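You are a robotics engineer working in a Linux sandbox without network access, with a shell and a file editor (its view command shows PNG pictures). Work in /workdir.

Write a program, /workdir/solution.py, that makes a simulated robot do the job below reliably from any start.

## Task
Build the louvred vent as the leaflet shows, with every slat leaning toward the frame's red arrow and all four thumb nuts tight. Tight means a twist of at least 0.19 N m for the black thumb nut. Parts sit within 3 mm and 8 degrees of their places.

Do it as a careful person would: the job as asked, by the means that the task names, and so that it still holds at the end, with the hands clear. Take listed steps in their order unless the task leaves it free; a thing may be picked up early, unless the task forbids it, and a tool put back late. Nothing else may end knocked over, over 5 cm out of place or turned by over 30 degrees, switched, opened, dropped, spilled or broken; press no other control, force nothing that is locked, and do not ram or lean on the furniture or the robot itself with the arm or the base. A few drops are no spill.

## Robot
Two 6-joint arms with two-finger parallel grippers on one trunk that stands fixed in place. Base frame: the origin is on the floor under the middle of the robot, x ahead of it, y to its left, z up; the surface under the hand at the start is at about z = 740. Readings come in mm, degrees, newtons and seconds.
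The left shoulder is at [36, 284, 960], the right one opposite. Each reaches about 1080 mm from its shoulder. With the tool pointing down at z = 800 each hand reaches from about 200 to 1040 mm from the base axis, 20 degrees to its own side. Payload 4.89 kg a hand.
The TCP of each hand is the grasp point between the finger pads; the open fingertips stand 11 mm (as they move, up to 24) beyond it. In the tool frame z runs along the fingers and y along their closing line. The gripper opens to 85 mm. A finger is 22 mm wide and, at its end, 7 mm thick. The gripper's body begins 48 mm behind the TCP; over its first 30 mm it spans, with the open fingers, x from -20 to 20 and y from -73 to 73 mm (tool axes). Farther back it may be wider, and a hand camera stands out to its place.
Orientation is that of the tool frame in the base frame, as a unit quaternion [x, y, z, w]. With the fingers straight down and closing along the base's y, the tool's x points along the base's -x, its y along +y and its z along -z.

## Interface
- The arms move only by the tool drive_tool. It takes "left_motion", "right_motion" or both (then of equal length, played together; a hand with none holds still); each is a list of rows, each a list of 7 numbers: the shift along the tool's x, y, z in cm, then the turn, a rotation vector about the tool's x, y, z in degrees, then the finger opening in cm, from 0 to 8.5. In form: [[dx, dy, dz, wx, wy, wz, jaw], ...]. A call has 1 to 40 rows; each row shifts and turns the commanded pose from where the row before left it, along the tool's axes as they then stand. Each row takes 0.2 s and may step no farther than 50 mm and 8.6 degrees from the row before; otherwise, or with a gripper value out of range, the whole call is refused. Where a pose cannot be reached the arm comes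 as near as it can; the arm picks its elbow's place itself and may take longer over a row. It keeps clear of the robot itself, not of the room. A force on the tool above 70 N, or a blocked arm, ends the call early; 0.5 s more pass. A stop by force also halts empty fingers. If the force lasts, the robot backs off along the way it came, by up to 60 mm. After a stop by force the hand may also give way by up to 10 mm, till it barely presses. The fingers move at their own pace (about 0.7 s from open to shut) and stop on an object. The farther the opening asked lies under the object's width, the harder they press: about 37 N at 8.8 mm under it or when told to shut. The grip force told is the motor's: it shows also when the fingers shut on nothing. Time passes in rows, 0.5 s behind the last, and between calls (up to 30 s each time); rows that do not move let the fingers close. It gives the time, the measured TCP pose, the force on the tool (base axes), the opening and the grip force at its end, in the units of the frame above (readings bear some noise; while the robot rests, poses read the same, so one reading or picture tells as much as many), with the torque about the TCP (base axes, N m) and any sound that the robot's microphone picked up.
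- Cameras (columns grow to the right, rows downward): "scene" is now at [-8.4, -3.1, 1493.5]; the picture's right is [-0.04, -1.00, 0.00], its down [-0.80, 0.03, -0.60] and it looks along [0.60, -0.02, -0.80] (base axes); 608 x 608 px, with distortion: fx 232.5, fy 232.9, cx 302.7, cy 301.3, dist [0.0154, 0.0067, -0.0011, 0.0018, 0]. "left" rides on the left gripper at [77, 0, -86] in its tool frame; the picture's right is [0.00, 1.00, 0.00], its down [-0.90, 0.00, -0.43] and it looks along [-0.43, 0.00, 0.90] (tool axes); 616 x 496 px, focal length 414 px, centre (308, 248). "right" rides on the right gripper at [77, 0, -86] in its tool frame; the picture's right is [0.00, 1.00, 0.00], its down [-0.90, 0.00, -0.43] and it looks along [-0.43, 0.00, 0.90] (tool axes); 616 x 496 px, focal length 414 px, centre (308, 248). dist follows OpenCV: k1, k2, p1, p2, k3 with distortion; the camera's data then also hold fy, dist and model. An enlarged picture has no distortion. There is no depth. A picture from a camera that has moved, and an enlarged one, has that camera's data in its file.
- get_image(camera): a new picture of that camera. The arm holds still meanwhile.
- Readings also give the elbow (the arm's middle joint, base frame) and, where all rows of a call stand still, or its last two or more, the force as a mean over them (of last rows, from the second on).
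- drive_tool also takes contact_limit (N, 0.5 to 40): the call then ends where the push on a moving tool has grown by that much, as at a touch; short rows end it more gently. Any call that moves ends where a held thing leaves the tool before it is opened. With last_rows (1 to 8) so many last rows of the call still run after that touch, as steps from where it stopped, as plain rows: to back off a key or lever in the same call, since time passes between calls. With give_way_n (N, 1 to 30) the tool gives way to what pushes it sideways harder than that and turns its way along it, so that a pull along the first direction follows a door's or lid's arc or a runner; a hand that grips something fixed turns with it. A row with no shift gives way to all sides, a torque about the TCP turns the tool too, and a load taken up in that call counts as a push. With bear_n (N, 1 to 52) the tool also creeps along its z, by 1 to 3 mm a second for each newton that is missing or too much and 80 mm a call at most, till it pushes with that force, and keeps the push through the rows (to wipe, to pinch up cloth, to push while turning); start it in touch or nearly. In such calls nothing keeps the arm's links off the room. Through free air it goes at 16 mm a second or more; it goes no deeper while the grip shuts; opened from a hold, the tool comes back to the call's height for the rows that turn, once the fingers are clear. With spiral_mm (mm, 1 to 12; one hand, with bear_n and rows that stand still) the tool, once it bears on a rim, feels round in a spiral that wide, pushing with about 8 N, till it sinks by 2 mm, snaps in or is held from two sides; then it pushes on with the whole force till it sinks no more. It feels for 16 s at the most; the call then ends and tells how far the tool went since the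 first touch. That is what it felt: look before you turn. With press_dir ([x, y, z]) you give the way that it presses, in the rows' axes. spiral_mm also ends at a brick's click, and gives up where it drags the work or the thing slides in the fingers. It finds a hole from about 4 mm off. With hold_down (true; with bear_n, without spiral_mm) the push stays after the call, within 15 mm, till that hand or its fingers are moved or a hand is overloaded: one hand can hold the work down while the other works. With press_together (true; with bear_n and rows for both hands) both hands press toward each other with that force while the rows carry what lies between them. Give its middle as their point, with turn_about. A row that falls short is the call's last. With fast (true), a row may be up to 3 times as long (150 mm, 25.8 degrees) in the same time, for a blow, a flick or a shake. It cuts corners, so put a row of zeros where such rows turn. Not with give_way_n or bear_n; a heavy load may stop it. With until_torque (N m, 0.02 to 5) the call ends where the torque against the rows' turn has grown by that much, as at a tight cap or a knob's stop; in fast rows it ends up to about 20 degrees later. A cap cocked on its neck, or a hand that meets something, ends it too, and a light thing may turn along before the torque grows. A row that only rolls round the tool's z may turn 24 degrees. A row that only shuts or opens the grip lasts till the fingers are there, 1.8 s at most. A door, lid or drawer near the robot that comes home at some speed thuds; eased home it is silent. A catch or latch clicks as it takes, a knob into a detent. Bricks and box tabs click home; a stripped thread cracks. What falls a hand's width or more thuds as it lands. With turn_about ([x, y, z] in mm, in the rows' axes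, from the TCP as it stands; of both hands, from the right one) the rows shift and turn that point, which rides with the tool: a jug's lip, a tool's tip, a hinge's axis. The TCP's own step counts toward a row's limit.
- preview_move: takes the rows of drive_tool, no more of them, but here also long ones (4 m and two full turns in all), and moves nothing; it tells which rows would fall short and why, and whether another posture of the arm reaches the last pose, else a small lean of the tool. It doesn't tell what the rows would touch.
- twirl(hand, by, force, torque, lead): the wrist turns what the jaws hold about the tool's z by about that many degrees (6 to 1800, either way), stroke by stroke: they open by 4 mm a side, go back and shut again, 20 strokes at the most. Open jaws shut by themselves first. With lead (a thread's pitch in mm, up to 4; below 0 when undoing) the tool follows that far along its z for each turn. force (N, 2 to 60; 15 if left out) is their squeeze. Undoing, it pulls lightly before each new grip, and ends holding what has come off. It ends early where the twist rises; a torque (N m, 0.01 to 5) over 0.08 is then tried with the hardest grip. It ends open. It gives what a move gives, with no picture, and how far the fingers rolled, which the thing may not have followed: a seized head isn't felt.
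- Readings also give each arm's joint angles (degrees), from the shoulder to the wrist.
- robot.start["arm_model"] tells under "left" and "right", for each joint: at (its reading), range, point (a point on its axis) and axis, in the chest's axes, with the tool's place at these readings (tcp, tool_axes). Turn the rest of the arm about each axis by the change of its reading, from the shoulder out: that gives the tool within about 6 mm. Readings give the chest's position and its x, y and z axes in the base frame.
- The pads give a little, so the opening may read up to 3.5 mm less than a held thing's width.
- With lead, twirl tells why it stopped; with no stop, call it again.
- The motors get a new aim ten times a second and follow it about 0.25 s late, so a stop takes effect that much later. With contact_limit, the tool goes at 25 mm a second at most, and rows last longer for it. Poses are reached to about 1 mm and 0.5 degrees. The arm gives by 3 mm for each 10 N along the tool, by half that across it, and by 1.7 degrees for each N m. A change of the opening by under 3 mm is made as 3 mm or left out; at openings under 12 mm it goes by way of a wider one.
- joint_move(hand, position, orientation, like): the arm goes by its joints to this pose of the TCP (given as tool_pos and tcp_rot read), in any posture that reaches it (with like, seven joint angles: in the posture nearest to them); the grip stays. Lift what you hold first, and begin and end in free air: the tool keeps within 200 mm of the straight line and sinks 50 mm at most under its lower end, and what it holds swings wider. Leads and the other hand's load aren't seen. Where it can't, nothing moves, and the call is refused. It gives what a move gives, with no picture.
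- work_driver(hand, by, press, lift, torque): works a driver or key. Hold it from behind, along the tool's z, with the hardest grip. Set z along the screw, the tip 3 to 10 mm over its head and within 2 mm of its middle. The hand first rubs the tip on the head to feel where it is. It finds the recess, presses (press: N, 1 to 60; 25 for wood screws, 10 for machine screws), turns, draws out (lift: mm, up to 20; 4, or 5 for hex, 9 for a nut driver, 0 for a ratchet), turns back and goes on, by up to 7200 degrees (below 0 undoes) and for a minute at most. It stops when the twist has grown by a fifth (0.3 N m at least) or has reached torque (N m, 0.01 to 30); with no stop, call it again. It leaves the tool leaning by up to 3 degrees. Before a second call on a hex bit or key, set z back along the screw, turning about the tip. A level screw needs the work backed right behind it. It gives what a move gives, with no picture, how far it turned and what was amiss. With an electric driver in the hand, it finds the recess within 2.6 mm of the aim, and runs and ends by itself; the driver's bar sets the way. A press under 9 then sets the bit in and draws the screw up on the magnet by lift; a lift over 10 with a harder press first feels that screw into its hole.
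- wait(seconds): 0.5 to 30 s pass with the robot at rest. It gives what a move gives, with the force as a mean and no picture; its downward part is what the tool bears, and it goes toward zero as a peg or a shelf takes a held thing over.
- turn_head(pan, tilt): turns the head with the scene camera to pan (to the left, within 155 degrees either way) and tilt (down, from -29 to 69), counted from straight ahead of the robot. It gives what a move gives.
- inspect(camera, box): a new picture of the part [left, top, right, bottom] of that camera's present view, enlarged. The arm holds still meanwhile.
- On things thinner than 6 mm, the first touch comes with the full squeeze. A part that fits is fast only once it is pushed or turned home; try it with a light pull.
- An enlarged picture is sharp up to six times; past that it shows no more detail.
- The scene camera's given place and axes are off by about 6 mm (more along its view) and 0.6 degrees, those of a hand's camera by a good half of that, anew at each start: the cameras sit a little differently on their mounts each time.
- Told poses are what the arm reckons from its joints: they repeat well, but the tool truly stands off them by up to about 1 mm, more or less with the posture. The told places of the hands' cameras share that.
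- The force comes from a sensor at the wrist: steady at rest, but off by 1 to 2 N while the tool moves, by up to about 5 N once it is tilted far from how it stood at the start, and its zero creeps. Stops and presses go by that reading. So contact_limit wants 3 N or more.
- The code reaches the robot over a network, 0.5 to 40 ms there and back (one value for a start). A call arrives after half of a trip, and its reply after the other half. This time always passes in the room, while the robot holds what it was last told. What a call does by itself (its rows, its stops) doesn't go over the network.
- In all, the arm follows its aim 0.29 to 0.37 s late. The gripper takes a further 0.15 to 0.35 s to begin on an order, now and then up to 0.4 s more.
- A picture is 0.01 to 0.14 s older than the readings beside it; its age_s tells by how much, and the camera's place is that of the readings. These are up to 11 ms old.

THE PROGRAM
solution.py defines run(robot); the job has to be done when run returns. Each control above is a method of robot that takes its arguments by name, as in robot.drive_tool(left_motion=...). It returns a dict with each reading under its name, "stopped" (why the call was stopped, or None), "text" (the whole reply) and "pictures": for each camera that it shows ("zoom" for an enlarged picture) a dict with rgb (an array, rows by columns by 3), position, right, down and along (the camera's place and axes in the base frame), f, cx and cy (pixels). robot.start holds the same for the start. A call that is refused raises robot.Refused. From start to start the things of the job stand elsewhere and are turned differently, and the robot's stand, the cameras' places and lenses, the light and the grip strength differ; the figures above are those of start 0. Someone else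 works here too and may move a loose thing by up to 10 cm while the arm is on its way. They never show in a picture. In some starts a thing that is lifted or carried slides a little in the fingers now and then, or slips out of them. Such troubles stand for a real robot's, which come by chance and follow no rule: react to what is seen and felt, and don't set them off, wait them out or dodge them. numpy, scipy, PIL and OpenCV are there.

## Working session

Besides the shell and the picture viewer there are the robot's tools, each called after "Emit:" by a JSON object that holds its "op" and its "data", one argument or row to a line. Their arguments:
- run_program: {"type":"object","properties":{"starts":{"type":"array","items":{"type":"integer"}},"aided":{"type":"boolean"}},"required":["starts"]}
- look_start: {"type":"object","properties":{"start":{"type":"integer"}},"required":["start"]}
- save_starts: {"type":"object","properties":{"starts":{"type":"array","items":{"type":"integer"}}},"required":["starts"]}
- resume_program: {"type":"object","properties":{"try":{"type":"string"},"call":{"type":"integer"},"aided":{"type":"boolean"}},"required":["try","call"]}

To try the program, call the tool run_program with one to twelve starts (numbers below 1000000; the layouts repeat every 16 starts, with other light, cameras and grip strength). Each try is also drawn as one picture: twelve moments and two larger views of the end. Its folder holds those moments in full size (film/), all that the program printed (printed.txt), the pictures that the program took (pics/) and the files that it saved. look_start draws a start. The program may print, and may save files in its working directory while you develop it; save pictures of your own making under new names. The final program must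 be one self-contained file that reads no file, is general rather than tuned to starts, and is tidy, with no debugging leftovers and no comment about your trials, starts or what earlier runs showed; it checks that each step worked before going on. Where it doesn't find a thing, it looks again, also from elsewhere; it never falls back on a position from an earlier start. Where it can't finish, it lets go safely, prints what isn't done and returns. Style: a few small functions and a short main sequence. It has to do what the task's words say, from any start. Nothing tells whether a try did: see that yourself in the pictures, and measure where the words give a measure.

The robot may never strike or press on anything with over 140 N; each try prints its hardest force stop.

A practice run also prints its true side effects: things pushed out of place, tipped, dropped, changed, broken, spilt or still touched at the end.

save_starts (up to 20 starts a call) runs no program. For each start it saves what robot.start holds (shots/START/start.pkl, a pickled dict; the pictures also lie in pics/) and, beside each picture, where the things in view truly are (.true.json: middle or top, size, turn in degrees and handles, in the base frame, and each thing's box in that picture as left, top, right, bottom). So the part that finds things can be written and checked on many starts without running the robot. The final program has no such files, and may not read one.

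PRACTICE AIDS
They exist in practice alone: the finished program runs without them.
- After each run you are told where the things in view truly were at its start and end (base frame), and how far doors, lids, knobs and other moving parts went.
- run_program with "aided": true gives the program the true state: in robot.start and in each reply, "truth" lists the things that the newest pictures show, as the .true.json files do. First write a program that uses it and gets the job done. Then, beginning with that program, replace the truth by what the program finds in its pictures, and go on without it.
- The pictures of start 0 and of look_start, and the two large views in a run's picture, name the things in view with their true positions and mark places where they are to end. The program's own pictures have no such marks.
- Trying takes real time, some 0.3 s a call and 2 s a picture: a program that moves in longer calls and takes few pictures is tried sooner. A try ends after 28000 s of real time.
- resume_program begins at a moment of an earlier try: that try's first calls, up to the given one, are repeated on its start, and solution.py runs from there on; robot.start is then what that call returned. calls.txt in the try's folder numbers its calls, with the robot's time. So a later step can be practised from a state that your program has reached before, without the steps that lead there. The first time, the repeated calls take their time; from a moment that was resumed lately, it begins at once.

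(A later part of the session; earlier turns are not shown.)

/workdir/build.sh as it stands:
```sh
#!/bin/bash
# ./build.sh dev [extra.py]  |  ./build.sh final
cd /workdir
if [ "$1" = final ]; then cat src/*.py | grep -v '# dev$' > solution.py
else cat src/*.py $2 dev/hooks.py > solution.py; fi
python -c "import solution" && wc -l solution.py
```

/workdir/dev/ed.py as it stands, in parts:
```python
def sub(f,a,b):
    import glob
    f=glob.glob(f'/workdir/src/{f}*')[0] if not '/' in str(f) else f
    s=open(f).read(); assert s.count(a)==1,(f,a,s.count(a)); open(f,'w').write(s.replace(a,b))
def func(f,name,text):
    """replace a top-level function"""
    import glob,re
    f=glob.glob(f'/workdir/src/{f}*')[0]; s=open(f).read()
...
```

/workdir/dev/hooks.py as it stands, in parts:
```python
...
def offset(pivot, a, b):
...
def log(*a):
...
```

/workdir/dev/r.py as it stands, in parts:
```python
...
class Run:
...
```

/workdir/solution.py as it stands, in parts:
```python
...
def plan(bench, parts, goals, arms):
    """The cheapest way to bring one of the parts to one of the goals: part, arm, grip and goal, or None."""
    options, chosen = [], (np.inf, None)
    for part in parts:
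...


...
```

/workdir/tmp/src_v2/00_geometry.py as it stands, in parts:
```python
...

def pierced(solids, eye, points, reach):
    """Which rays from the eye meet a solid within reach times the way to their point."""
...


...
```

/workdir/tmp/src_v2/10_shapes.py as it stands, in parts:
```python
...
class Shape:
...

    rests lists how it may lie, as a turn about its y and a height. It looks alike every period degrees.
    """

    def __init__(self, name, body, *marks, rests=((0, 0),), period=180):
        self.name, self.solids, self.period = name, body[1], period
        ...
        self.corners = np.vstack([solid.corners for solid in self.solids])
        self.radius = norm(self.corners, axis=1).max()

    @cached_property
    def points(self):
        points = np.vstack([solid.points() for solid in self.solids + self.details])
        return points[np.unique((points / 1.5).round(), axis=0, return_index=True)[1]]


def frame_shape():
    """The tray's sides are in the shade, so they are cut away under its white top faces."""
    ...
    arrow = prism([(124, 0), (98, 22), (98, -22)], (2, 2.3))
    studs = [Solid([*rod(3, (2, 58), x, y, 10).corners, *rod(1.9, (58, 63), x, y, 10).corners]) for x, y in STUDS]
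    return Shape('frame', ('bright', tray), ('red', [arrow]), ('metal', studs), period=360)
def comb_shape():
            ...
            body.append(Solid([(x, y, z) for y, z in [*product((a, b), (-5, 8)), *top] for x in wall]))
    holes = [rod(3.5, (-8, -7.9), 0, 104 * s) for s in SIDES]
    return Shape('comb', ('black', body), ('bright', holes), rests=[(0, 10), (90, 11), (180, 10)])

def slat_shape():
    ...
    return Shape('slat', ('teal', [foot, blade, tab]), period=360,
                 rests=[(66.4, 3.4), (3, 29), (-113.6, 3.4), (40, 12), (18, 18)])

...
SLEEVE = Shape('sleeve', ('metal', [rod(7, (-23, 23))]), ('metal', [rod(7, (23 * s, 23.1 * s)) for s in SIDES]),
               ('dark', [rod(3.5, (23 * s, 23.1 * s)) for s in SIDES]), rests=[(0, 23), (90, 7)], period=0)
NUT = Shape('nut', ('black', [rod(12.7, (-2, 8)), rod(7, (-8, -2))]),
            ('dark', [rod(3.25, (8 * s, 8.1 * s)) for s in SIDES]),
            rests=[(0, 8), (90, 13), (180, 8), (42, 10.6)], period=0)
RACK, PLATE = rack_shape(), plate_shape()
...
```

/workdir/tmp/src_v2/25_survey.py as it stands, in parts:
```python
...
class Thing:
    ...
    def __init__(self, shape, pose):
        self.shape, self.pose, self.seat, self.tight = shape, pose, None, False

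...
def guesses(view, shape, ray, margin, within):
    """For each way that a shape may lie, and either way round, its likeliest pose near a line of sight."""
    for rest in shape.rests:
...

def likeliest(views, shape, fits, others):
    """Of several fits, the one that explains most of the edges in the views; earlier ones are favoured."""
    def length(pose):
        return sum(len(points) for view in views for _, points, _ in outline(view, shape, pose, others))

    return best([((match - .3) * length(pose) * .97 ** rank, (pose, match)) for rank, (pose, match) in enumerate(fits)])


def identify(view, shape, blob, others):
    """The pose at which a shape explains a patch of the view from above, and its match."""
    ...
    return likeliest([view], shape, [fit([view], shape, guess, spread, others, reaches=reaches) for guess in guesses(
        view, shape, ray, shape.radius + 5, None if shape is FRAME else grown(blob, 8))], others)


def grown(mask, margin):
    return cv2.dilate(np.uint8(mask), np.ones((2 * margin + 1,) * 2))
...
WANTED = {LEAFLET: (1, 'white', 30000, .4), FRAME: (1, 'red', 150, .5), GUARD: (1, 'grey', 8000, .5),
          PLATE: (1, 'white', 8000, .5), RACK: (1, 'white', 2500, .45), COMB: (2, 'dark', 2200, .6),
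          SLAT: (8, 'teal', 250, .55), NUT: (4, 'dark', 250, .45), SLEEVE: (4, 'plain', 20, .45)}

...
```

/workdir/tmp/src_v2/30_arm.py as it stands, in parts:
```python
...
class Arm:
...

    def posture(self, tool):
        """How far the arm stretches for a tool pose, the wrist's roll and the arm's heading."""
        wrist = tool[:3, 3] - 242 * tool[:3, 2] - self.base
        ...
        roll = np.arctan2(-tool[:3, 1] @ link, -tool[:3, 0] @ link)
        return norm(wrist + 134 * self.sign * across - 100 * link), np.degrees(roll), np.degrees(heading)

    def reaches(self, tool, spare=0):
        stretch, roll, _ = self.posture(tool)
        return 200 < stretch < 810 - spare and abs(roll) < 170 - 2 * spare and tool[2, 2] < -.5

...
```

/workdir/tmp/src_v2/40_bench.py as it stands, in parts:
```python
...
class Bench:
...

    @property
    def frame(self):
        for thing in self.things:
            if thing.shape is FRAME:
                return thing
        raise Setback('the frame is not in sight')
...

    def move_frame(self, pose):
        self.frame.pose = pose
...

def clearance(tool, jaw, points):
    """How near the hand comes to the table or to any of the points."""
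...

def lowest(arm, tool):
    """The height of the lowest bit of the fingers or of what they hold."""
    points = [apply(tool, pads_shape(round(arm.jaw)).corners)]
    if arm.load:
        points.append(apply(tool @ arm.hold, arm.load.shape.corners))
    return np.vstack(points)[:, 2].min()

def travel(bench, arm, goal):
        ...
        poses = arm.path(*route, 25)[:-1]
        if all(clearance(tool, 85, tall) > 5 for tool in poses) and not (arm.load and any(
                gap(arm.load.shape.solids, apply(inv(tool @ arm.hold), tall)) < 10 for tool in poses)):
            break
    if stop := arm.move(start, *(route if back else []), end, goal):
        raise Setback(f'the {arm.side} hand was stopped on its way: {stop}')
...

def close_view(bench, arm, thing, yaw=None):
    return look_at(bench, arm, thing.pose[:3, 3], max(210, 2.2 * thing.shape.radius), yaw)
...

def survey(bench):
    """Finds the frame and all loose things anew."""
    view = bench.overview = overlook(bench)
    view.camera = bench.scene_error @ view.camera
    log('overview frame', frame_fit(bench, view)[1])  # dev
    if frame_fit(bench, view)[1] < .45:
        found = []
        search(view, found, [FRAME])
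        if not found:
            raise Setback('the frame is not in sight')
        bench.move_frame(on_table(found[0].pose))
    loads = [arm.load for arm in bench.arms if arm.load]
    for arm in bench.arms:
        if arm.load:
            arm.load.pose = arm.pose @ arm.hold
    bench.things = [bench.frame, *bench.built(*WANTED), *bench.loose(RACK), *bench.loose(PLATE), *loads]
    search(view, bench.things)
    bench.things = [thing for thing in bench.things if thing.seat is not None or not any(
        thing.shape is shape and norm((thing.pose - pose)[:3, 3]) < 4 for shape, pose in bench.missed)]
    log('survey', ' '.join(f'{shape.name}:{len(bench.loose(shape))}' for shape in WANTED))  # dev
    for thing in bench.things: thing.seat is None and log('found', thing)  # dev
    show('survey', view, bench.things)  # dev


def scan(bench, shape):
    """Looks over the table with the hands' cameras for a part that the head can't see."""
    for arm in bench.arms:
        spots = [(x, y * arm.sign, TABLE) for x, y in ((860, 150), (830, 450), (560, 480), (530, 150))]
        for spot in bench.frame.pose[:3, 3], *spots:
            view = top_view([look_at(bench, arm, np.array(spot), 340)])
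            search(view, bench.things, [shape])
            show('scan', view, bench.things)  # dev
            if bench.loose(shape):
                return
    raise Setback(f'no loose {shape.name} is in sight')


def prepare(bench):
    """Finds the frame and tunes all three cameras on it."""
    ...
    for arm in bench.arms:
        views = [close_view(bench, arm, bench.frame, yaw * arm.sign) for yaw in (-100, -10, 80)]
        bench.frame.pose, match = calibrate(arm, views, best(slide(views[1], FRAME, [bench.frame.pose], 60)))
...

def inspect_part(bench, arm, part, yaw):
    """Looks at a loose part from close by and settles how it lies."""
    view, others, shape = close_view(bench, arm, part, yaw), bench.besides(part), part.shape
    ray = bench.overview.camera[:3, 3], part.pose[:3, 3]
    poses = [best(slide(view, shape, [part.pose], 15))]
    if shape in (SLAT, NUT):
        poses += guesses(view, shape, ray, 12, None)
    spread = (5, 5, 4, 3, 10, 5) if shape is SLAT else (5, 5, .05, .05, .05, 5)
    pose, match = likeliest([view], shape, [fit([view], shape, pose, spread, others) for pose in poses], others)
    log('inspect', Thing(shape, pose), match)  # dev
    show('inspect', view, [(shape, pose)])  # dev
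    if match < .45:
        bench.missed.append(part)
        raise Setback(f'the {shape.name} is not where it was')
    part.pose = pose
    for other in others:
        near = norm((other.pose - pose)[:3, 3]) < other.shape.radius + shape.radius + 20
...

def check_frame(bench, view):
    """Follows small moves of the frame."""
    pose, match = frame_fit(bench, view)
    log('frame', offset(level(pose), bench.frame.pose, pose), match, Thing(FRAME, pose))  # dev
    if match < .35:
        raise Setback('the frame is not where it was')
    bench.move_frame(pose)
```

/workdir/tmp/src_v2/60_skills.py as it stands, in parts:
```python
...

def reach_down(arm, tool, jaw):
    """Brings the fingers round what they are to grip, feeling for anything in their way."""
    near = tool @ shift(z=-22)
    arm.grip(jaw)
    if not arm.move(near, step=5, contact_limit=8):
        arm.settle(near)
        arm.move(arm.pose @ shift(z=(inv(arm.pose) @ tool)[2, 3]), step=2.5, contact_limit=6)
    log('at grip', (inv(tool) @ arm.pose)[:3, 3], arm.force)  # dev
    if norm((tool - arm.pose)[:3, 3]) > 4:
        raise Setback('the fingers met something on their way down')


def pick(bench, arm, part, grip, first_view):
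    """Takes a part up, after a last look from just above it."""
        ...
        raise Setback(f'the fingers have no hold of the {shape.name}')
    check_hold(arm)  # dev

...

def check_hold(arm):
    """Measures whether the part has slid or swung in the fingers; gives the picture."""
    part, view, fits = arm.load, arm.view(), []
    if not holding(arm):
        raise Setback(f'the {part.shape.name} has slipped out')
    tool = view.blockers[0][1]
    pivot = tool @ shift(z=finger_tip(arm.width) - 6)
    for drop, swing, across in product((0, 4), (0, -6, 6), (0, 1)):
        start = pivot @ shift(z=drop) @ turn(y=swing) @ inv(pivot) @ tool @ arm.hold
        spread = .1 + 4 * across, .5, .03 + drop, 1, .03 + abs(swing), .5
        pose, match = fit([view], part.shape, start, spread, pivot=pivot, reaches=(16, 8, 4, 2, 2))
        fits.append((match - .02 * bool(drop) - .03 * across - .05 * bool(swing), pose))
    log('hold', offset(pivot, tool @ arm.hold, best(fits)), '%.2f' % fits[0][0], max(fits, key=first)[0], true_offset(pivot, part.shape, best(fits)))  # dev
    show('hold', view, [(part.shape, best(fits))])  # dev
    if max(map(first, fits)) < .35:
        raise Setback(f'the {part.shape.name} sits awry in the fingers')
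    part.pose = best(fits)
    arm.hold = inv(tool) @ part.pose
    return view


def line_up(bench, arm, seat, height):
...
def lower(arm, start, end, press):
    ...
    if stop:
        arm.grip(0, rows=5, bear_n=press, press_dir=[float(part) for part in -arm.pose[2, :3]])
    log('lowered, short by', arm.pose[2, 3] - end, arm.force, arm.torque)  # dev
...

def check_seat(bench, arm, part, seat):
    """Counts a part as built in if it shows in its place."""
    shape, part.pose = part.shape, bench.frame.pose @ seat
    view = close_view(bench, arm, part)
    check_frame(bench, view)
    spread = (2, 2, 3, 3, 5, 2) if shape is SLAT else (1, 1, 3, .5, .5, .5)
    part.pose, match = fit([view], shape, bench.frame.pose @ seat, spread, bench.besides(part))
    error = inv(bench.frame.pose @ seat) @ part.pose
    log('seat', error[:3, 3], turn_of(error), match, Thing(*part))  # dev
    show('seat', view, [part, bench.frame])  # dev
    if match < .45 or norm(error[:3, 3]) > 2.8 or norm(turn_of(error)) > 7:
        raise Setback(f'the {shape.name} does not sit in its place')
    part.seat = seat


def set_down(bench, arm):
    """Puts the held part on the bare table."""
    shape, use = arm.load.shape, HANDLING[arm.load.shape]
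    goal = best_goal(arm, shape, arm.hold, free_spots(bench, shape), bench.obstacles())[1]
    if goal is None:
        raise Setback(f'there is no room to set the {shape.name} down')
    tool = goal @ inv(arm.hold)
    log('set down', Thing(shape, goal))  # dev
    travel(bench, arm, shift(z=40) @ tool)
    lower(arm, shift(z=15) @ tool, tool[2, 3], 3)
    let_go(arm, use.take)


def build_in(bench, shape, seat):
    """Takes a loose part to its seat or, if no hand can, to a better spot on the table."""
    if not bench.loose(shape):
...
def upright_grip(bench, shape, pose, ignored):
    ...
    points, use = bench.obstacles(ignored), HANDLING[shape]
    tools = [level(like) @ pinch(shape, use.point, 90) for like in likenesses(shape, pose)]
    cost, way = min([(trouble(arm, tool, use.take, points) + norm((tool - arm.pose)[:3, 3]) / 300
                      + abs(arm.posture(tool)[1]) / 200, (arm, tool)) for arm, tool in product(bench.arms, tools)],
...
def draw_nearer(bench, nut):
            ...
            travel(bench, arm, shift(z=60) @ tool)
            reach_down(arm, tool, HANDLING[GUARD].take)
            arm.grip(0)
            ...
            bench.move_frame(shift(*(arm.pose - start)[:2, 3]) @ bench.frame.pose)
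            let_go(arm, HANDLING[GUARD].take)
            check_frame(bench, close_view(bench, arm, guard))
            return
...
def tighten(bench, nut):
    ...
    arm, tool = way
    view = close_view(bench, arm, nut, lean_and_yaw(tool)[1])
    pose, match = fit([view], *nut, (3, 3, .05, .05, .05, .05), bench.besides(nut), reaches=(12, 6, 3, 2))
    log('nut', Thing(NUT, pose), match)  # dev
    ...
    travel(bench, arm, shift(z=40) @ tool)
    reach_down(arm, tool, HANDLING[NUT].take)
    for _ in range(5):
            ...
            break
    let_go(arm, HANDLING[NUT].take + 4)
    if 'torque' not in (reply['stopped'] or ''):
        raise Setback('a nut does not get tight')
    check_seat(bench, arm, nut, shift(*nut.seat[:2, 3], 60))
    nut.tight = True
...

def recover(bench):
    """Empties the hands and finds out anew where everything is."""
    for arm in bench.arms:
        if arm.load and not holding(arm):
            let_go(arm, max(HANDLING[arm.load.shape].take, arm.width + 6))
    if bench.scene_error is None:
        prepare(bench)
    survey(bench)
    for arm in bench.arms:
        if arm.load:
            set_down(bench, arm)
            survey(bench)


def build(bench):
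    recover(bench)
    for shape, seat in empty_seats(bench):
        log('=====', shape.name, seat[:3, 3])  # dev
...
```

```bash
cd /workdir/dev && export OMP_NUM_THREADS=1 && python - <<'EOF'
from ed import *
# ---- shapes
sub('00','''def pierced(solids''','''def hull(*solids):
    return Solid(np.vstack([solid.corners for solid in solids]))


def pierced(solids''')
sub('10',"Solid([*rod(3, (2, 58), x, y, 10).corners, *rod(1.9, (58, 63), x, y, 10).corners])","hull(rod(3, (2, 58), x, y, 10), rod(1.9, (58, 63), x, y, 10))")
sub('10','''    rests lists how it may lie, as a turn about its y and a height. It looks alike every period degrees.
    """

    def __init__(self, name, body, *marks, rests=((0, 0),), period=180):''','''    rests lists how it usually lies, as a turn about its y and a height; tumbles lists the turns that it may have
    on top of other things. It looks alike every period degrees.
    """

    def __init__(self, name, body, *marks, rests=((0, 0),), tumbles=(0,), period=180):''')
sub('10','''        self.radius = norm(self.corners, axis=1).max()
''','''        self.radius = norm(self.corners, axis=1).max()
        self.odd_rests = [shift(z=lift) @ self.resting(tilt) for lift in (4, 24, 44) for tilt in tumbles]

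    def resting(self, tilt):
        return shift(z=TABLE - self.bottom(turn(y=tilt))) @ turn(y=tilt)

    def bottom(self, pose):
        return apply(pose, self.corners)[:, 2].min()
''')
sub('10','''    holes = [rod(3.5, (-8, -7.9), 0, 104 * s) for s in SIDES]
    return Shape('comb', ('black', body), ('bright', holes), rests=[(0, 10), (90, 11), (180, 10)])''','''    return Shape('comb', ('black', body), rests=[(0, 10), (90, 11), (180, 10)], tumbles=range(0, 181, 45))''')
sub('10','''rests=[(66.4, 3.4), (3, 29), (-113.6, 3.4), (40, 12), (18, 18)])''','''rests=[(66.4, 3.4), (3, 29), (-113.6, 3.4), (30, 15)], tumbles=range(-180, 180, 30))''')
sub('10',"rests=[(0, 23), (90, 7)], period=0)","rests=[(0, 23), (90, 7)],\n               tumbles=(0, 30, 60, 90), period=0)")
sub('10',"[rod(12.7, (-2, 8)), rod(7, (-8, -2))]","[hull(rod(12.7, (-2, 7)), rod(11.7, (7, 8))), rod(7, (-8, -2))]")
sub('10',"rests=[(0, 8), (90, 13), (180, 8), (42, 10.6)], period=0)","rests=[(0, 8), (44, 10.6), (180, 8), (90, 13)], tumbles=(0, 44, 180, 90, 135), period=0)")
# ---- survey
sub('25',"self.shape, self.pose, self.seat, self.tight = shape, pose, None, False","self.shape, self.pose, self.seat = shape, pose, None\n        self.inspected = self.tight = False")
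func('25','guesses','''
def guesses(view, shape, rests, ray, margin, within):
    """For each way that a shape may lie, and either way round, its likeliest pose near a line of sight."""
    for rest in rests:
        x, y, _ = ray[0] + (ray[1] - ray[0]) * (rest[2, 3] - ray[0][2]) / (ray[1] - ray[0])[2]
        span = shape.period if abs(rest[2, 2]) > .9999 else 360
        yaws = np.linspace(0, span, max(1, round(span * min(shape.radius, 150) / 380)), endpoint=False)
        scored = slide(view, shape, [shift(x, y) @ turn(z=yaw) @ rest for yaw in yaws], margin, within)
        winner = best(scored)
        yield winner
        if span == 360:
            yield best([entry for entry in scored if entry[1][:3, 1] @ winner[:3, 1] < 0])
''')
func('25','likeliest','''
def likeliest(views, shape, fits, others):
    """Of several fits, the one that explains most of the edges in the views; earlier ones are favoured."""
    def length(pose):
        return sum(len(points) for view in views for _, points, _ in outline(view, shape, pose, others))

    return best([((match - .3) * length(pose) ** .7 * .97 ** min(rank, 4), (pose, match))
                 for rank, (pose, match) in enumerate(fits)])
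''')
sub('25',"view, shape, ray, shape.radius + 5,","view, shape, shape.rests, ray, shape.radius + 5,")
sub('25',"SLAT: (8, 'teal', 250, .55)","SLAT: (8, 'teal', 250, .35)")
sub('25',"COMB: (2, 'dark', 2200, .6)","COMB: (2, 'dark', 2200, .45)")
sub('25','''def grown(mask''','''def locate(views, shape, ray, margin, others, known=()):
    """How a part lies near a line of sight, from close views, and its match.

    Odd ways to lie are tried only if the usual ones don't explain the views well.
    """
    def fits(rests, spread, known=()):
        starts = [*known, *guesses(views[0], shape, rests, ray, margin, fresh)]
        found = [fit(views, shape, start, spread, others, reaches=(12, 6, 3, 2)) for start in starts]
        return [(pose, match * (shape.bottom(pose) > TABLE - 3) * all(
            kind is not shape or norm((place - pose)[:3, 3]) > 8 for kind, place in others)) for pose, match in found]

    borders = sum(cv2.morphologyEx(silhouette(views[0], kind.solids, pose), cv2.MORPH_GRADIENT, np.ones((7, 7)))
                  for kind, pose in others)
    fresh = None if known else np.uint8(borders == 0)
    usual = (5, 5, 4, 3, 10, 5) if shape is SLAT else (5, 5, 4, 1, 1, 5)
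    pose, match = likeliest(views, shape, fits(shape.rests, usual, known), others)
    if match < .62:
        pose, match = likeliest(views, shape, [(pose, match), *fits(shape.odd_rests, (8, 8, 10, 12, 12, 8))], others)
    return pose, match


def grown(mask''')
# ---- arm
sub('30','''    def posture(self, tool):
        """How far the arm stretches for a tool pose, the wrist's roll and the arm's heading."""''','''    def posture(self, tool):
        """For a tool pose: the way from the shoulder to the forearm's end, the wrist's roll and the arm's heading."""''')
sub('30',"return norm(wrist + 134 * self.sign * across - 100 * link), np","return wrist + 134 * self.sign * across - 100 * link, np")
sub('30',"200 < stretch < 810","200 < norm(stretch) < 810")
# ---- bench
func('40','clearance','''
def clearance(arm, tool, jaw, points):
    """How near the hand or the wrist comes to any of the points; below zero also if it is too near the table."""
    body = [*hand_shape(jaw).solids, *WRIST]
    joints = np.linspace(arm.base + arm.posture(tool)[0], apply(tool, (0, 0, -242)), 3)
    if min(joints[:, 2].min() - 75, *(apply(tool, solid.corners)[:, 2].min() for solid in body)) < TABLE + 5:
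        return -9
    high = points[points[:, 2] > joints[:, 2].min() - 110]
    points = apply(inv(tool), points)
    points = points[(abs(points[:, 0]) < 115) & (abs(points[:, 1]) < 95) & (points[:, 2] < 45)]
    return min(gap(pads_shape(jaw).solids + body, points), norm(high - joints[:, None], axis=2).min(initial=999) - 80)
''')
func('40','lowest','''
def lowest(arm, tool):
    """The height of the lowest bit of the fingers or of what they hold."""
    tips = pads_shape(round(arm.jaw)).bottom(tool)
    return min(tips, arm.load.shape.bottom(tool @ arm.hold)) if arm.load else tips
''')
sub('40',"all(clearance(tool, 85, tall)","all(clearance(arm, tool, 85, tall)")
sub('40',"end, goal):","end, goal, step=24 if arm.load else 45):")
func('40','vantage','''
def vantage(bench, arm, point, distance, yaw, pitch):
    """A free tool pose, near the given yaw, from which the hand's camera looks down at a point."""
    x, y = unit((point - arm.base)[:2])
    points = bench.obstacles()
    for slant, swing in sorted(product(range(0, 49, 12), range(-150, 181, 30)), key=lambda way: 5 * way[0] + abs(way[1])):
        tool = (shift(*point) @ turn(slant * y, -slant * x) @ turn(z=yaw + swing) @ DOWN @ turn(y=-pitch)
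                @ shift(z=-distance) @ turn(y=-4) @ turn(z=90) @ inv(MOUNT))
        if arm.reaches(tool) and clearance(arm, tool, 85, points) > 20:
            return tool
    raise Setback(f'the {arm.side} hand has no view of {point.round()}')
''')
func('40','look_at','''
def look_at(bench, arm, point, distance, yaw=None, pitches=(8, 30)):
    """Brings the open hand over a point and takes a picture from each of several angles."""
    arm.jaw, views = 85, []
    for pitch in pitches:
        yaw = lean_and_yaw(arm.pose)[1] if yaw is None or views else yaw
        travel(bench, arm, vantage(bench, arm, np.array(point), distance, yaw, pitch))
        views.append(arm.view())
    return views
''')
func('40','close_view','''
def close_views(bench, arm, thing, yaw=None, pitches=(8, 30)):
    return look_at(bench, arm, thing.pose[:3, 3], max(210, 2.2 * thing.shape.radius), yaw, pitches)
''')
sub('40',"views = [close_view(bench, arm, bench.frame, yaw * arm.sign) for yaw in (-100, -10, 80)]","views = [close_views(bench, arm, bench.frame, yaw * arm.sign, [8])[0] for yaw in (-100, -10, 80)]")
func('40','survey','''
def survey(bench):
    """Finds the frame and all loose things anew; what was seen from close by is kept if it still shows."""
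    view = bench.overview = overlook(bench)
    view.camera = bench.scene_error @ view.camera
    log('overview frame', frame_fit(bench, [view])[1])  # dev
    if frame_fit(bench, [view])[1] < .4:
        found = []
        search(view, found, [FRAME])
        if found:
            bench.move_frame(on_table(found[0].pose))
    loads = [arm.load for arm in bench.arms if arm.load]
    for arm in bench.arms:
        if arm.load:
            arm.load.pose = arm.pose @ arm.hold
    kept = [thing for thing in bench.besides() if thing.inspected and thing.seat is None and refit(bench, [view], thing, .4)]
    bench.things = [bench.frame, *bench.built(*WANTED), *bench.loose(RACK), *bench.loose(PLATE), *loads, *kept]
    search(view, bench.things)
    bench.things = [thing for thing in bench.things if thing.inspected or not any(
        thing.shape is shape and norm((thing.pose - pose)[:3, 3]) < 4 for shape, pose in bench.missed)]
    log('survey', ' '.join(f'{shape.name}:{len(bench.loose(shape))}' for shape in WANTED))  # dev
    for thing in bench.things: thing.seat is None and log('found', thing)  # dev
    show('survey', view, bench.things)  # dev


def refit(bench, views, thing, least, slack=.05):
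    """Corrects a loose thing's pose a little, if it shows well enough; tells whether it does."""
    pose, match = fit(views, *thing, (2, 2, slack, .05, slack, 1), bench.besides(thing))
    if match > least:
        thing.pose = pose
    return match > least


def refit_around(bench, views, point, radius, *ignored):
    for thing in bench.besides(bench.frame, *bench.built(*WANTED), *bench.loose(LEAFLET), *ignored):
        if norm(thing.pose[:3, 3] - point) < thing.shape.radius + radius:
            refit(bench, views, thing, .6, 4 if thing.shape in (SLAT, SLEEVE, NUT) else .05)
''')
func('40','scan','''
def look_for(bench, shape, x, y):
    """Looks round a spot with a hand's camera for a part that isn't known yet; tells whether one is there."""
    spot = np.array([x, y, TABLE + 20])
    views = look_at(bench, bench.nearer_arm(spot), spot, 290)
    refit_around(bench, views, spot, 100)
    pose, match = locate(views, shape, (spot, spot + (0, 0, 1)), 90, bench.besides())
    log('look for', Thing(shape, pose), match)  # dev
    show('lookfor', views, [(shape, pose)])  # dev
    if match > .55:
        bench.things.append(Thing(shape, pose))
        bench.things[-1].inspected = True
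    return match > .55


def scan(bench, shape):
    """Looks over the table with the hands' cameras for a part that the head can't see."""
    hiding = [apply(thing.pose, spot)[:2] for kind, spots in (
        (FRAME, [(-65, 0, 0), (65, 0, 0)]), (PLATE, [(0, -55, 0), (0, 55, 0)]), (GUARD, [(0, -60, 0), (0, 60, 0)]),
        (RACK, [(0, -65, 0), (0, 65, 0)])) for thing in bench.loose(kind) for spot in spots]
    for x, y in [*hiding, *product((850, 690, 530), range(-560, 561, 160))]:
        if look_for(bench, shape, x, y):
            return
    raise Setback(f'no loose {shape.name} is in sight')
''')
sub('40','''    def move_frame(self''','''    def nearer_arm(self, point):
        return min(self.arms, key=lambda arm: norm(arm.base - point) + norm(arm.pose[:3, 3] - point) / 4)

    def move_frame(self''')
func('40','inspect_part','''
def inspect_part(bench, arm, part, yaw):
    """Looks at a loose part from close by and settles how it lies; gives the pictures."""
    views, shape = close_views(bench, arm, part, yaw), part.shape
    ray = bench.overview.camera[:3, 3], part.pose[:3, 3]
    pose, match = locate(views, shape, ray, 12, bench.besides(part), [best(slide(views[0], shape, [part.pose], 10))])
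    log('inspect', Thing(shape, pose), match)  # dev
    show('inspect', views, [(shape, pose)])  # dev
    part.inspected = match > .42
    if not part.inspected:
        bench.missed.append(part)
        raise Setback(f'the {shape.name} is not where it was')
    part.pose = pose
    refit_around(bench, views, pose[:3, 3], shape.radius + 20, part)
    return views
''')
func('40','frame_fit','''
def frame_fit(bench, views):
    """The frame's pose in the views, and its match. It is taken to have moved only where that shows clearly."""
    riders = [(thing.shape, thing.seat) for thing in bench.built(GUARD, NUT) or bench.built(COMB)]
    others = [thing for thing in bench.things if thing is not bench.frame]
    still, moved = (fit(views, *bench.frame, (far, far, .02, .02, .02, yaw), others, riders=riders, reaches=reaches)
                    for far, yaw, reaches in ((.7, .07, (4, 2)), (4, 1.5, (16, 8, 4, 2))))
    return moved if moved[1] > still[1] + .05 else still
''')
func('40','check_frame','''
def check_frame(bench, views):
    """Follows small moves of the frame."""
    pose, match = frame_fit(bench, views)
    log('frame', offset(level(pose), bench.frame.pose, pose), match, Thing(FRAME, pose))  # dev
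    if match < .25:
        raise Setback('the frame is not where it was')
    if match > .35:
        bench.move_frame(pose)
''')
EOF
cat > ../src/50_plan.py <<'EOF'


# ---------------------------------------------------------------- choosing grips

class Handling(NamedTuple):
    point: tuple        # where the part is pinched
    depth: float        # how far the fingertips reach past that point
    width: float        # how wide the part is there
    play: float         # how much wider the fingers open to let it go
    entry: float        # how far above its seat it meets the studs or the slots
    press: float        # the push that seats it, in N
    lay: tuple          # turns about its y at which it can be let go on the table, the better ones first


HANDLING = {COMB: Handling((0, 0, 0), 4, 22, 6, 61, 9, (0, 48, -48, 132, -132)),
            SLAT: Handling((6.15, 0, 14), 5, 2, 10, 14, 9, (20, 50, 80, 135)),
            SLEEVE: Handling((0, 0, 15), 10, 14, 7, 59, 6, (90, -90, 0)),
            GUARD: Handling((0, 0, 12), 6, 18, 10, 13, 9, (0,)),
            NUT: Handling((0, 0, 3), 7, 26, 8, 5, 4, (0, 44, -44, 90, -90))}
PITCHES = (0, 15, -15, 30, -30, 45, -45, 54, -54)


class Grip(NamedTuple):
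    tool: np.ndarray    # the tool's pose when the fingers shut
    hold: np.ndarray    # the part's pose in the tool after that
    width: float
    jaw: float
    cost: float
    by_ear: bool = False


def pinch(point, across, width, depth, pitch=0):
    """The tool pose that shuts on a point along a line, coming from as far above as it can, or pitched from there."""
    side = unit(np.cross(across, (0, 0, -1)))
    tool = shift(*point)
    tool[:3, :3] = np.transpose([side, across, np.cross(side, across)])
    return tool @ turn(y=pitch) @ shift(z=depth - finger_tip(width))


def raised(tool, jaw, floor):
    """A tool pose, lifted as far as it takes to keep the fingertips above a height."""
    return shift(z=max(0, floor - pads_shape(jaw).bottom(tool))) @ tool


def ear_grips(pose):
    """A slat that lies flat stands up, on its foot or on its head, between fingers that shut on one of its ears."""
    for y, side, pitch, jaw in product((-60, 60, -64, 64, -68, 68), SIDES, (0, 12, 24, 36), (20, 16)):
        ear = level(pose @ shift(-6.15, y, -15))
        tool = pinch(ear[:3, 3], side * ear[:3, 0], 2, 6, pitch * side * np.sign(y))
        tool = raised(tool, jaw, max(TABLE + .5, ear[2, 3] - 4))
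        foot = apply(tool, (0, 0, finger_tip(2)))
        stood = shift(*foot - ear[:3, 3]) @ ear @ turn(y=180 * (pose[2, 2] < 0)) @ shift(6.15, -apply(inv(ear), foot)[1] - y, 14)
        hold = inv(tool) @ stood
        yield Grip(tool, hold, 2, jaw, 2 + (abs(y) - 60) / 4 + (20 - jaw) / 2 + pitch / 3 + 4 * (hold[0, 3] < 0), True)


def chords(shape, pose):
    """Where a part can be pinched: a like pose of it, a point on that, the axis to shut along and the width."""
    use = HANDLING[shape]
    if shape.period:
        for y in range(-70, 71, 14) if shape is COMB else range(-30, 31, 15):
            yield pose, np.add(use.point, (0, y, 0)), 0, use.width
            if shape is COMB:
                yield pose, (0, y, 0), 2, 20
        return
    pose = pose @ turn(z=np.degrees(np.arctan2(pose[2, 1], pose[2, 0])) * (abs(pose[2, 2]) < .98))
    for spin, flip in product(range(0, 180, 15), (0, 180) if shape is SLEEVE else (0,)):
        yield pose @ turn(z=spin) @ turn(y=flip), use.point, 1, use.width
    if shape is SLEEVE:
        yield pose, (0, 0, 0), 2, 46


def grips(part):
    """The ways to take a part as it lies."""
    shape, pose = part
    if shape is SLAT and pose[2, 2] < .85:
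        yield from ear_grips(pose)
    if shape is SLAT and pose[2, 2] > .99:                      # in a slot it comes free when it is plumb
        pose = pose @ shift(-6, 0, -14) @ turn(y=np.degrees(pose[2, 0])) @ shift(6, 0, 14)
    floor = max(TABLE, shape.bottom(pose)) + .7
    for (like, point, axis, width), side, pitch, room in product(chords(shape, pose), SIDES, PITCHES, (11, 7)):
        if abs(like[2, axis]) < .7:
            jaw = max(12, width + room)
            tool = pinch(apply(like, point), side * like[:3, axis], width, HANDLING[shape].depth, pitch)
            lifted = raised(tool, jaw, floor)
            hold, lift = inv(lifted) @ like, (lifted - tool)[2, 3]
            aside = abs(hold[0, 3] + 42 * (shape is COMB))      # a comb's end should be under the camera
            if pads_shape(width).bottom(lifted) < apply(like, point)[2] - 3:
                yield Grip(lifted, hold, width, jaw,
                           aside / 20 + abs(pitch) / 6 + (11 - room) / 4 + 10 * abs(like[2, axis]) + lift / 4)


def tool_for(shape, pose, hold):
    """Where the tool is when the part that it holds is at a pose, or as low as combs or table let the fingers go."""
    in_comb = shape is SLAT and pose[2, 3] > TABLE + 25
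    return raised(pose @ inv(hold), HANDLING[shape].width + HANDLING[shape].play, TABLE + (22 if in_comb else 1))


def likenesses(shape, pose):
    """The poses that come to the same as the given one."""
    return [pose @ turn(z=spin) for spin in range(0, 360, shape.period or 15)]


def trouble(arm, tool, jaw, points):
    """How awkward a tool pose is: infinite where it is out of reach or in the way of something."""
    if not all(arm.reaches(shift(z=lift) @ tool, 4) for lift in (0, 85)):
        return np.inf
    room = clearance(arm, tool, jaw, points)
    return np.inf if room < -2.5 else max(0, 3 - room) ** 2 + max(0, 10 - room) / 10


def best_goal(arm, shape, hold, goals, points):
    """The cost of the cheapest goal that an arm can bring a held part to, and that goal, or None."""
    chosen, use = (np.inf, None), HANDLING[shape]
    for cost, goal in sorted(goals, key=first):
        if cost + .5 < chosen[0] and goal[2, :3] @ hold[2, :3] < -.5:
            cost += trouble(arm, tool_for(shape, goal, hold), use.width + use.play, points) / 10
            chosen = min(chosen, (cost, goal), key=first)
    return chosen


def plan(bench, parts, goals, arms):
    """The cheapest way to bring one of the parts to one of the goals: part, arm and grip, or None."""
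    options, chosen, points = [], (np.inf, None), bench.obstacles()
    for part in parts:
        others = bench.obstacles(part)
        for grip in grips(part):
            failed = sum(1 + 3 * (tool[:3, 0] @ grip.tool[:3, 0] > .9) for tool in bench.tried
                         if norm((tool - grip.tool)[:3, 3]) < 12)
            options += [(grip.cost + failed, part, arm, grip, others) for arm in arms]
    for cost, part, arm, grip, others in sorted(options, key=first):
        if cost + 1 < chosen[0]:
            cost += trouble(arm, grip.tool, grip.jaw, others)
        if cost + .3 < chosen[0] and clearance(arm, grip.tool, grip.jaw, apply(part.pose, part.shape.points)) > 0:
            cost += best_goal(arm, part.shape, grip.hold, [goal for goal in goals if cost + goal[0] < chosen[0]], others)[0]
            chosen = min(chosen, (cost, (part, arm, grip)), key=first)
    log('plan', chosen[0], chosen[1] and (chosen[1][0], chosen[1][1].side, chosen[1][2].hold[:3, 3], chosen[1][2].tool[:3, 2], chosen[1][2][2:]))  # dev
    return chosen[1]


def free_spots(bench, shape):
    """Poses on bare table at which a part can be let go, the cheaper the better both hands get at them."""
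    view, rests = bench.overview, [shape.resting(tilt) for tilt in HANDLING[shape].lay]

    def footprint(pose, points):
        return np.int32(view.pixels(apply(inv(view.camera), apply(pose, points) * (1, 1, 0) + (0, 0, TABLE))))

    bare, spots = np.uint8(colour_masks(view)['table']), []
    for kind, pose in bench.besides():
        cv2.fillConvexPoly(bare, cv2.convexHull(footprint(pose, kind.corners)), 0)
    room = cv2.distanceTransform(bare, cv2.DIST_L2, 3)
    for x, y, yaw in product(range(450, 900, 40), range(-440, 441, 40), range(0, 360, 45)):
        spot = shift(x, y) @ turn(z=yaw)
        if (space := room[tuple(footprint(spot @ rests[0], shape.points[::11]).T[::-1])].min()) > 15:
            spots.append((30 + np.hypot(x - 550, 2 * y) / 100 + max(0, 55 - space) / 5, spot))
    return [(cost + 2 * rank, spot @ rest) for cost, spot in sorted(spots, key=first)[:100] for rank, rest in enumerate(rests)]
EOF
python - <<'EOF'
from ed import *
sub('50',"options, chosen, points = [], (np.inf, None), bench.obstacles()","options, chosen = [], (np.inf, None)")
func('60','reach_down','''
def reach_down(arm, tool, jaw):
    """Brings the fingers round what they are to grip, feeling for anything in their way."""
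    near = tool @ shift(z=-22)
    arm.grip(jaw)
    if not arm.move(near, step=5, contact_limit=8):
        arm.settle(near)
        arm.move(arm.pose @ shift(z=(inv(arm.pose) @ tool)[2, 3]), step=2.5, contact_limit=6)
    log('at grip', (inv(tool) @ arm.pose)[:3, 3], arm.force)  # dev
    if norm((tool - arm.pose)[:3, 3]) > 4:
        arm.move(tool @ shift(z=-75), step=10)
        raise Setback('the fingers met something on their way down')
''')
func('60','pick','''
def last_look(bench, arm, part, views):
    """Checks from just above a part that it still lies there."""
    views, others = [*views, arm.view()], bench.besides(part)
    pose = fit(views, *part, (2, 2, 3, 2, 5 if part.shape is SLAT else 2, 2), others)[0]
    pose, match = fit(views[-1:], part.shape, pose, (.5, .5, .05, .05, .05, .2), others, reaches=(3, 2))
    log('last look', Thing(part.shape, pose), match)  # dev
    show('last', views[-1], [(part.shape, pose)])  # dev
    if match < .3:
        raise Setback(f'the {part.shape.name} is not where it was')
    part.pose = pose


def pick(bench, arm, part, grip, views):
    arm.jaw = max(50, grip.jaw)
    bench.tried.append(grip.tool)
    travel(bench, arm, grip.tool @ shift(z=-75))
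    last_look(bench, arm, part, views)
    grip = min(grips(part), default=grip, key=lambda other: norm((other.tool - grip.tool) * (30, 30, 30, 1))
               + norm(other.hold[:3, 2] - grip.hold[:3, 2]) + abs(other.jaw - grip.jaw))
    reach_down(arm, grip.tool, grip.jaw)
    if grip.by_ear:
        arm.grip(0, rows=10, bear_n=3, press_dir=arm.downward)
        arm.hold = grip.hold if arm.width < 6 else inv(arm.pose) @ part.pose
    else:
        arm.hold = shift(*(inv(arm.pose) @ grip.tool)[:3, 3] * (1, 0, 1)) @ grip.hold
        arm.grip(0)
    log('gripped', arm.width, arm.force)  # dev
    if not max(1, grip.width - 4) < arm.width < (14 if grip.by_ear else grip.width + 3):
        let_go(arm)
        raise Setback(f'the fingers have no hold of the {part.shape.name}')
    arm.load = part
    arm.move(shift(z=14) @ arm.pose, step=3)
    log('lifted', arm.width, arm.force, arm.torque)  # dev
''')
func('60','holding','')
func('60','check_hold','''
def check_hold(arm):
    """Measures whether the part has slid or swung in the fingers; gives the picture."""
    part, view, fits = arm.load, arm.view(), []
    if arm.width < 1:
        raise Setback(f'the {part.shape.name} has slipped out')
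    tool = view.blockers[0][1]
    pivot = tool @ shift(z=finger_tip(arm.width) - 6)
    for drop, swing, across in *product((0, 4, -4), (0, -6, 6), [0]), (4, 6, 1), (4, -6, 1):
        start = pivot @ shift(z=drop) @ turn(y=swing) @ inv(pivot) @ tool @ arm.hold
        spread = .15 + 4 * across, .5, .03 + abs(drop), 1, .03 + abs(swing), .5
        pose, match = fit([view], part.shape, start, spread, pivot=pivot, reaches=(16, 8, 4, 2, 2))
        fits.append((match - .02 * bool(drop) - .05 * bool(swing) - .03 * across, pose))
    log('hold', offset(pivot, tool @ arm.hold, best(fits)), '%.2f' % fits[0][0], max(fits, key=first)[0], true_offset(pivot, part.shape, best(fits)))  # dev
    show('hold', view, [(part.shape, best(fits))])  # dev
    if max(map(first, fits)) < .3:
        raise Setback(f'the {part.shape.name} sits awry in the fingers')
    part.pose = best(fits)
    arm.hold = inv(tool) @ part.pose
    return view
''')
sub('60',"check_frame(bench, view)\n        goal","check_frame(bench, [view])\n        goal")
sub('60',"press_dir=[float(part) for part in -arm.pose[2, :3]]","press_dir=arm.downward")
sub('30','''    def posture(''','''    @property
    def downward(self):
        return (-self.pose[2, :3]).tolist()

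    def posture(''')
func('60','let_go','''
def let_go(arm, play=10):
    arm.grip(float(np.clip(arm.width + play, 12, 85)))
    arm.load = None
    arm.move(arm.pose @ shift(z=-30), step=8)
''')
func('60','check_seat','''
def check_seat(bench, arm, part, seat):
    """Counts a part as built in if it shows in its place."""
    shape, part.pose = part.shape, bench.frame.pose @ seat
    views = close_views(bench, arm, part)
    check_frame(bench, views)
    spread = (2, 2, 3, 3, 5, 2) if shape is SLAT else (1, 1, 3, .5, .5, .5)
    part.pose, match = fit(views, shape, bench.frame.pose @ seat, spread, bench.besides(part))
    error = inv(bench.frame.pose @ seat) @ part.pose
    log('seat', error[:3, 3], turn_of(error), match, Thing(*part))  # dev
    show('seat', views, [part, bench.frame])  # dev
    if match < .4 or norm(error[:3, 3]) > 2.5 or norm(turn_of(error)) > 6.5:
        raise Setback(f'the {shape.name} does not sit in its place')
    part.seat = seat
''')
func('60','set_down','''
def set_down(bench, arm):
    """Puts the held part on the bare table."""
    part, shape = arm.load, arm.load.shape
    goal = best_goal(arm, shape, arm.hold, free_spots(bench, shape), bench.obstacles())[1]
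    if goal is None:
        raise Setback(f'there is no room to set the {shape.name} down')
    tool = tool_for(shape, goal, arm.hold)
    log('set down', Thing(shape, goal), tool[:3, 2])  # dev
    travel(bench, arm, shift(z=40) @ tool)
    lower(arm, shift(z=15) @ tool, tool[2, 3], 2)
    arm.move(shift(z=1 + 6 * abs(tool[2, 1])) @ arm.pose, step=3)       # room for the lower finger to open
    let_go(arm, 18 if shape is SLAT else 10)
    part.pose, part.inspected = goal, False
''')
func('60','build_in','''
def choose(bench, shape, goals):
    """The loose part to take next, the arm to look at it with and the yaw to look from.

    One that lies on the frame comes first, since it is in the way.
    """
    def tries(part):
        return sum(norm((tool - part.pose)[:3, 3]) < shape.radius + 25 for tool in bench.tried)

    parts = [part for part in bench.loose(shape) if (abs(inv(bench.frame.pose) @ part.pose)[:2, 3] < (150, 110)).all()]
    parts = parts if shape.period and parts else bench.loose(shape)
    if way := plan(bench, parts, goals, bench.arms):
        part, arm, grip = way
        return part, arm, lean_and_yaw(grip.tool)[1] - 80 * np.sign(arm.posture(grip.tool)[1])
    part = min(parts, key=lambda part: part.inspected)
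    return part, bench.nearer_arm(part.pose[:3, 3]), None


def build_in(bench, shape, seat):
    """Takes a loose part to its seat or, if no hand can, to a better spot on the table."""
    if not bench.loose(shape):
        scan(bench, shape)
    seats = [(0, pose) for pose in likenesses(shape, bench.frame.pose @ seat)]
    goals = seats + free_spots(bench, shape)
    part, arm, yaw = choose(bench, shape, goals)
    views = inspect_part(bench, arm, part, yaw)
    if not (way := plan(bench, [part], goals, sorted(bench.arms, key=lambda other: other is not arm))):
        raise Setback(f'no hand can get at a {shape.name}')
    _, arm, grip = way
    pick(bench, arm, part, grip, views)
    if (goal := best_goal(arm, shape, arm.hold, seats, bench.obstacles())[1]) is None or arm.width > HANDLING[shape].width + 3:
        set_down(bench, arm)
        raise Setback(f'a {shape.name} had to be set down on its way')
    seat = inv(bench.frame.pose) @ goal
    insert(bench, arm, seat)
    let_go(arm, HANDLING[shape].play)
    check_seat(bench, arm, part, seat)
''')
sub('60','''    def tries(part):
        return sum(norm((tool - part.pose)[:3, 3]) < shape.radius + 25 for tool in bench.tried)

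''','')
sub('60',"tools = [level(like) @ pinch(shape, use.point, 90) for like in likenesses(shape, pose)]","tools = [pinch(apply(like, use.point), level(like)[:3, 0], use.width, use.depth) for like in likenesses(shape, pose)]")
sub('60',"trouble(arm, tool, use.take, points)","trouble(arm, tool, use.width + 11, points)")
sub('60',"reach_down(arm, tool, HANDLING[GUARD].take)","reach_down(arm, tool, 32)")
sub('60',"let_go(arm, HANDLING[GUARD].take)","let_go(arm)")
sub('60',"check_frame(bench, close_view(bench, arm, guard))","check_frame(bench, close_views(bench, arm, guard))")
sub('60',"""    view = close_view(bench, arm, nut, lean_and_yaw(tool)[1])
    pose, match = fit([view], *nut, (3, 3, .05, .05, .05, .05), bench.besides(nut), reaches=(12, 6, 3, 2))""","""    views = close_views(bench, arm, nut, lean_and_yaw(tool)[1])
    pose, match = fit(views, *nut, (3, 3, 3, .05, .05, .05), bench.besides(nut), reaches=(12, 6, 3, 2))""")
sub('60',"""    if match < .45:
        raise Setback('a nut is not where it was')""","""    if match < .35:
        nut.seat = None
        raise Setback('a nut is not where it was')""")
sub('60',"reach_down(arm, tool, HANDLING[NUT].take)","reach_down(arm, tool, 36)")
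sub('60',"let_go(arm, HANDLING[NUT].take + 4)","let_go(arm, 4)")
sub('60',"    check_seat(bench, arm, nut, shift(*nut.seat[:2, 3], 60))","    nut.seat = shift(*nut.seat[:2, 3], 60)\n    check_seat(bench, arm, nut, nut.seat)")
func('60','recover','''
def recover(bench):
    """Empties the hands and finds out anew where everything is."""
    for arm in bench.arms:
        if (part := arm.load) and arm.width < 1:
            spot = (arm.pose @ arm.hold)[:2, 3]
            bench.things.remove(part)
            let_go(arm)
            look_for(bench, part.shape, *spot)
    if bench.scene_error is None:
        prepare(bench)
    survey(bench)
    for arm in bench.arms:
        if arm.load:
            set_down(bench, arm)
            survey(bench)
''')
EOF
cd .. && ./build.sh dev
```

```text
1500 solution.py
```

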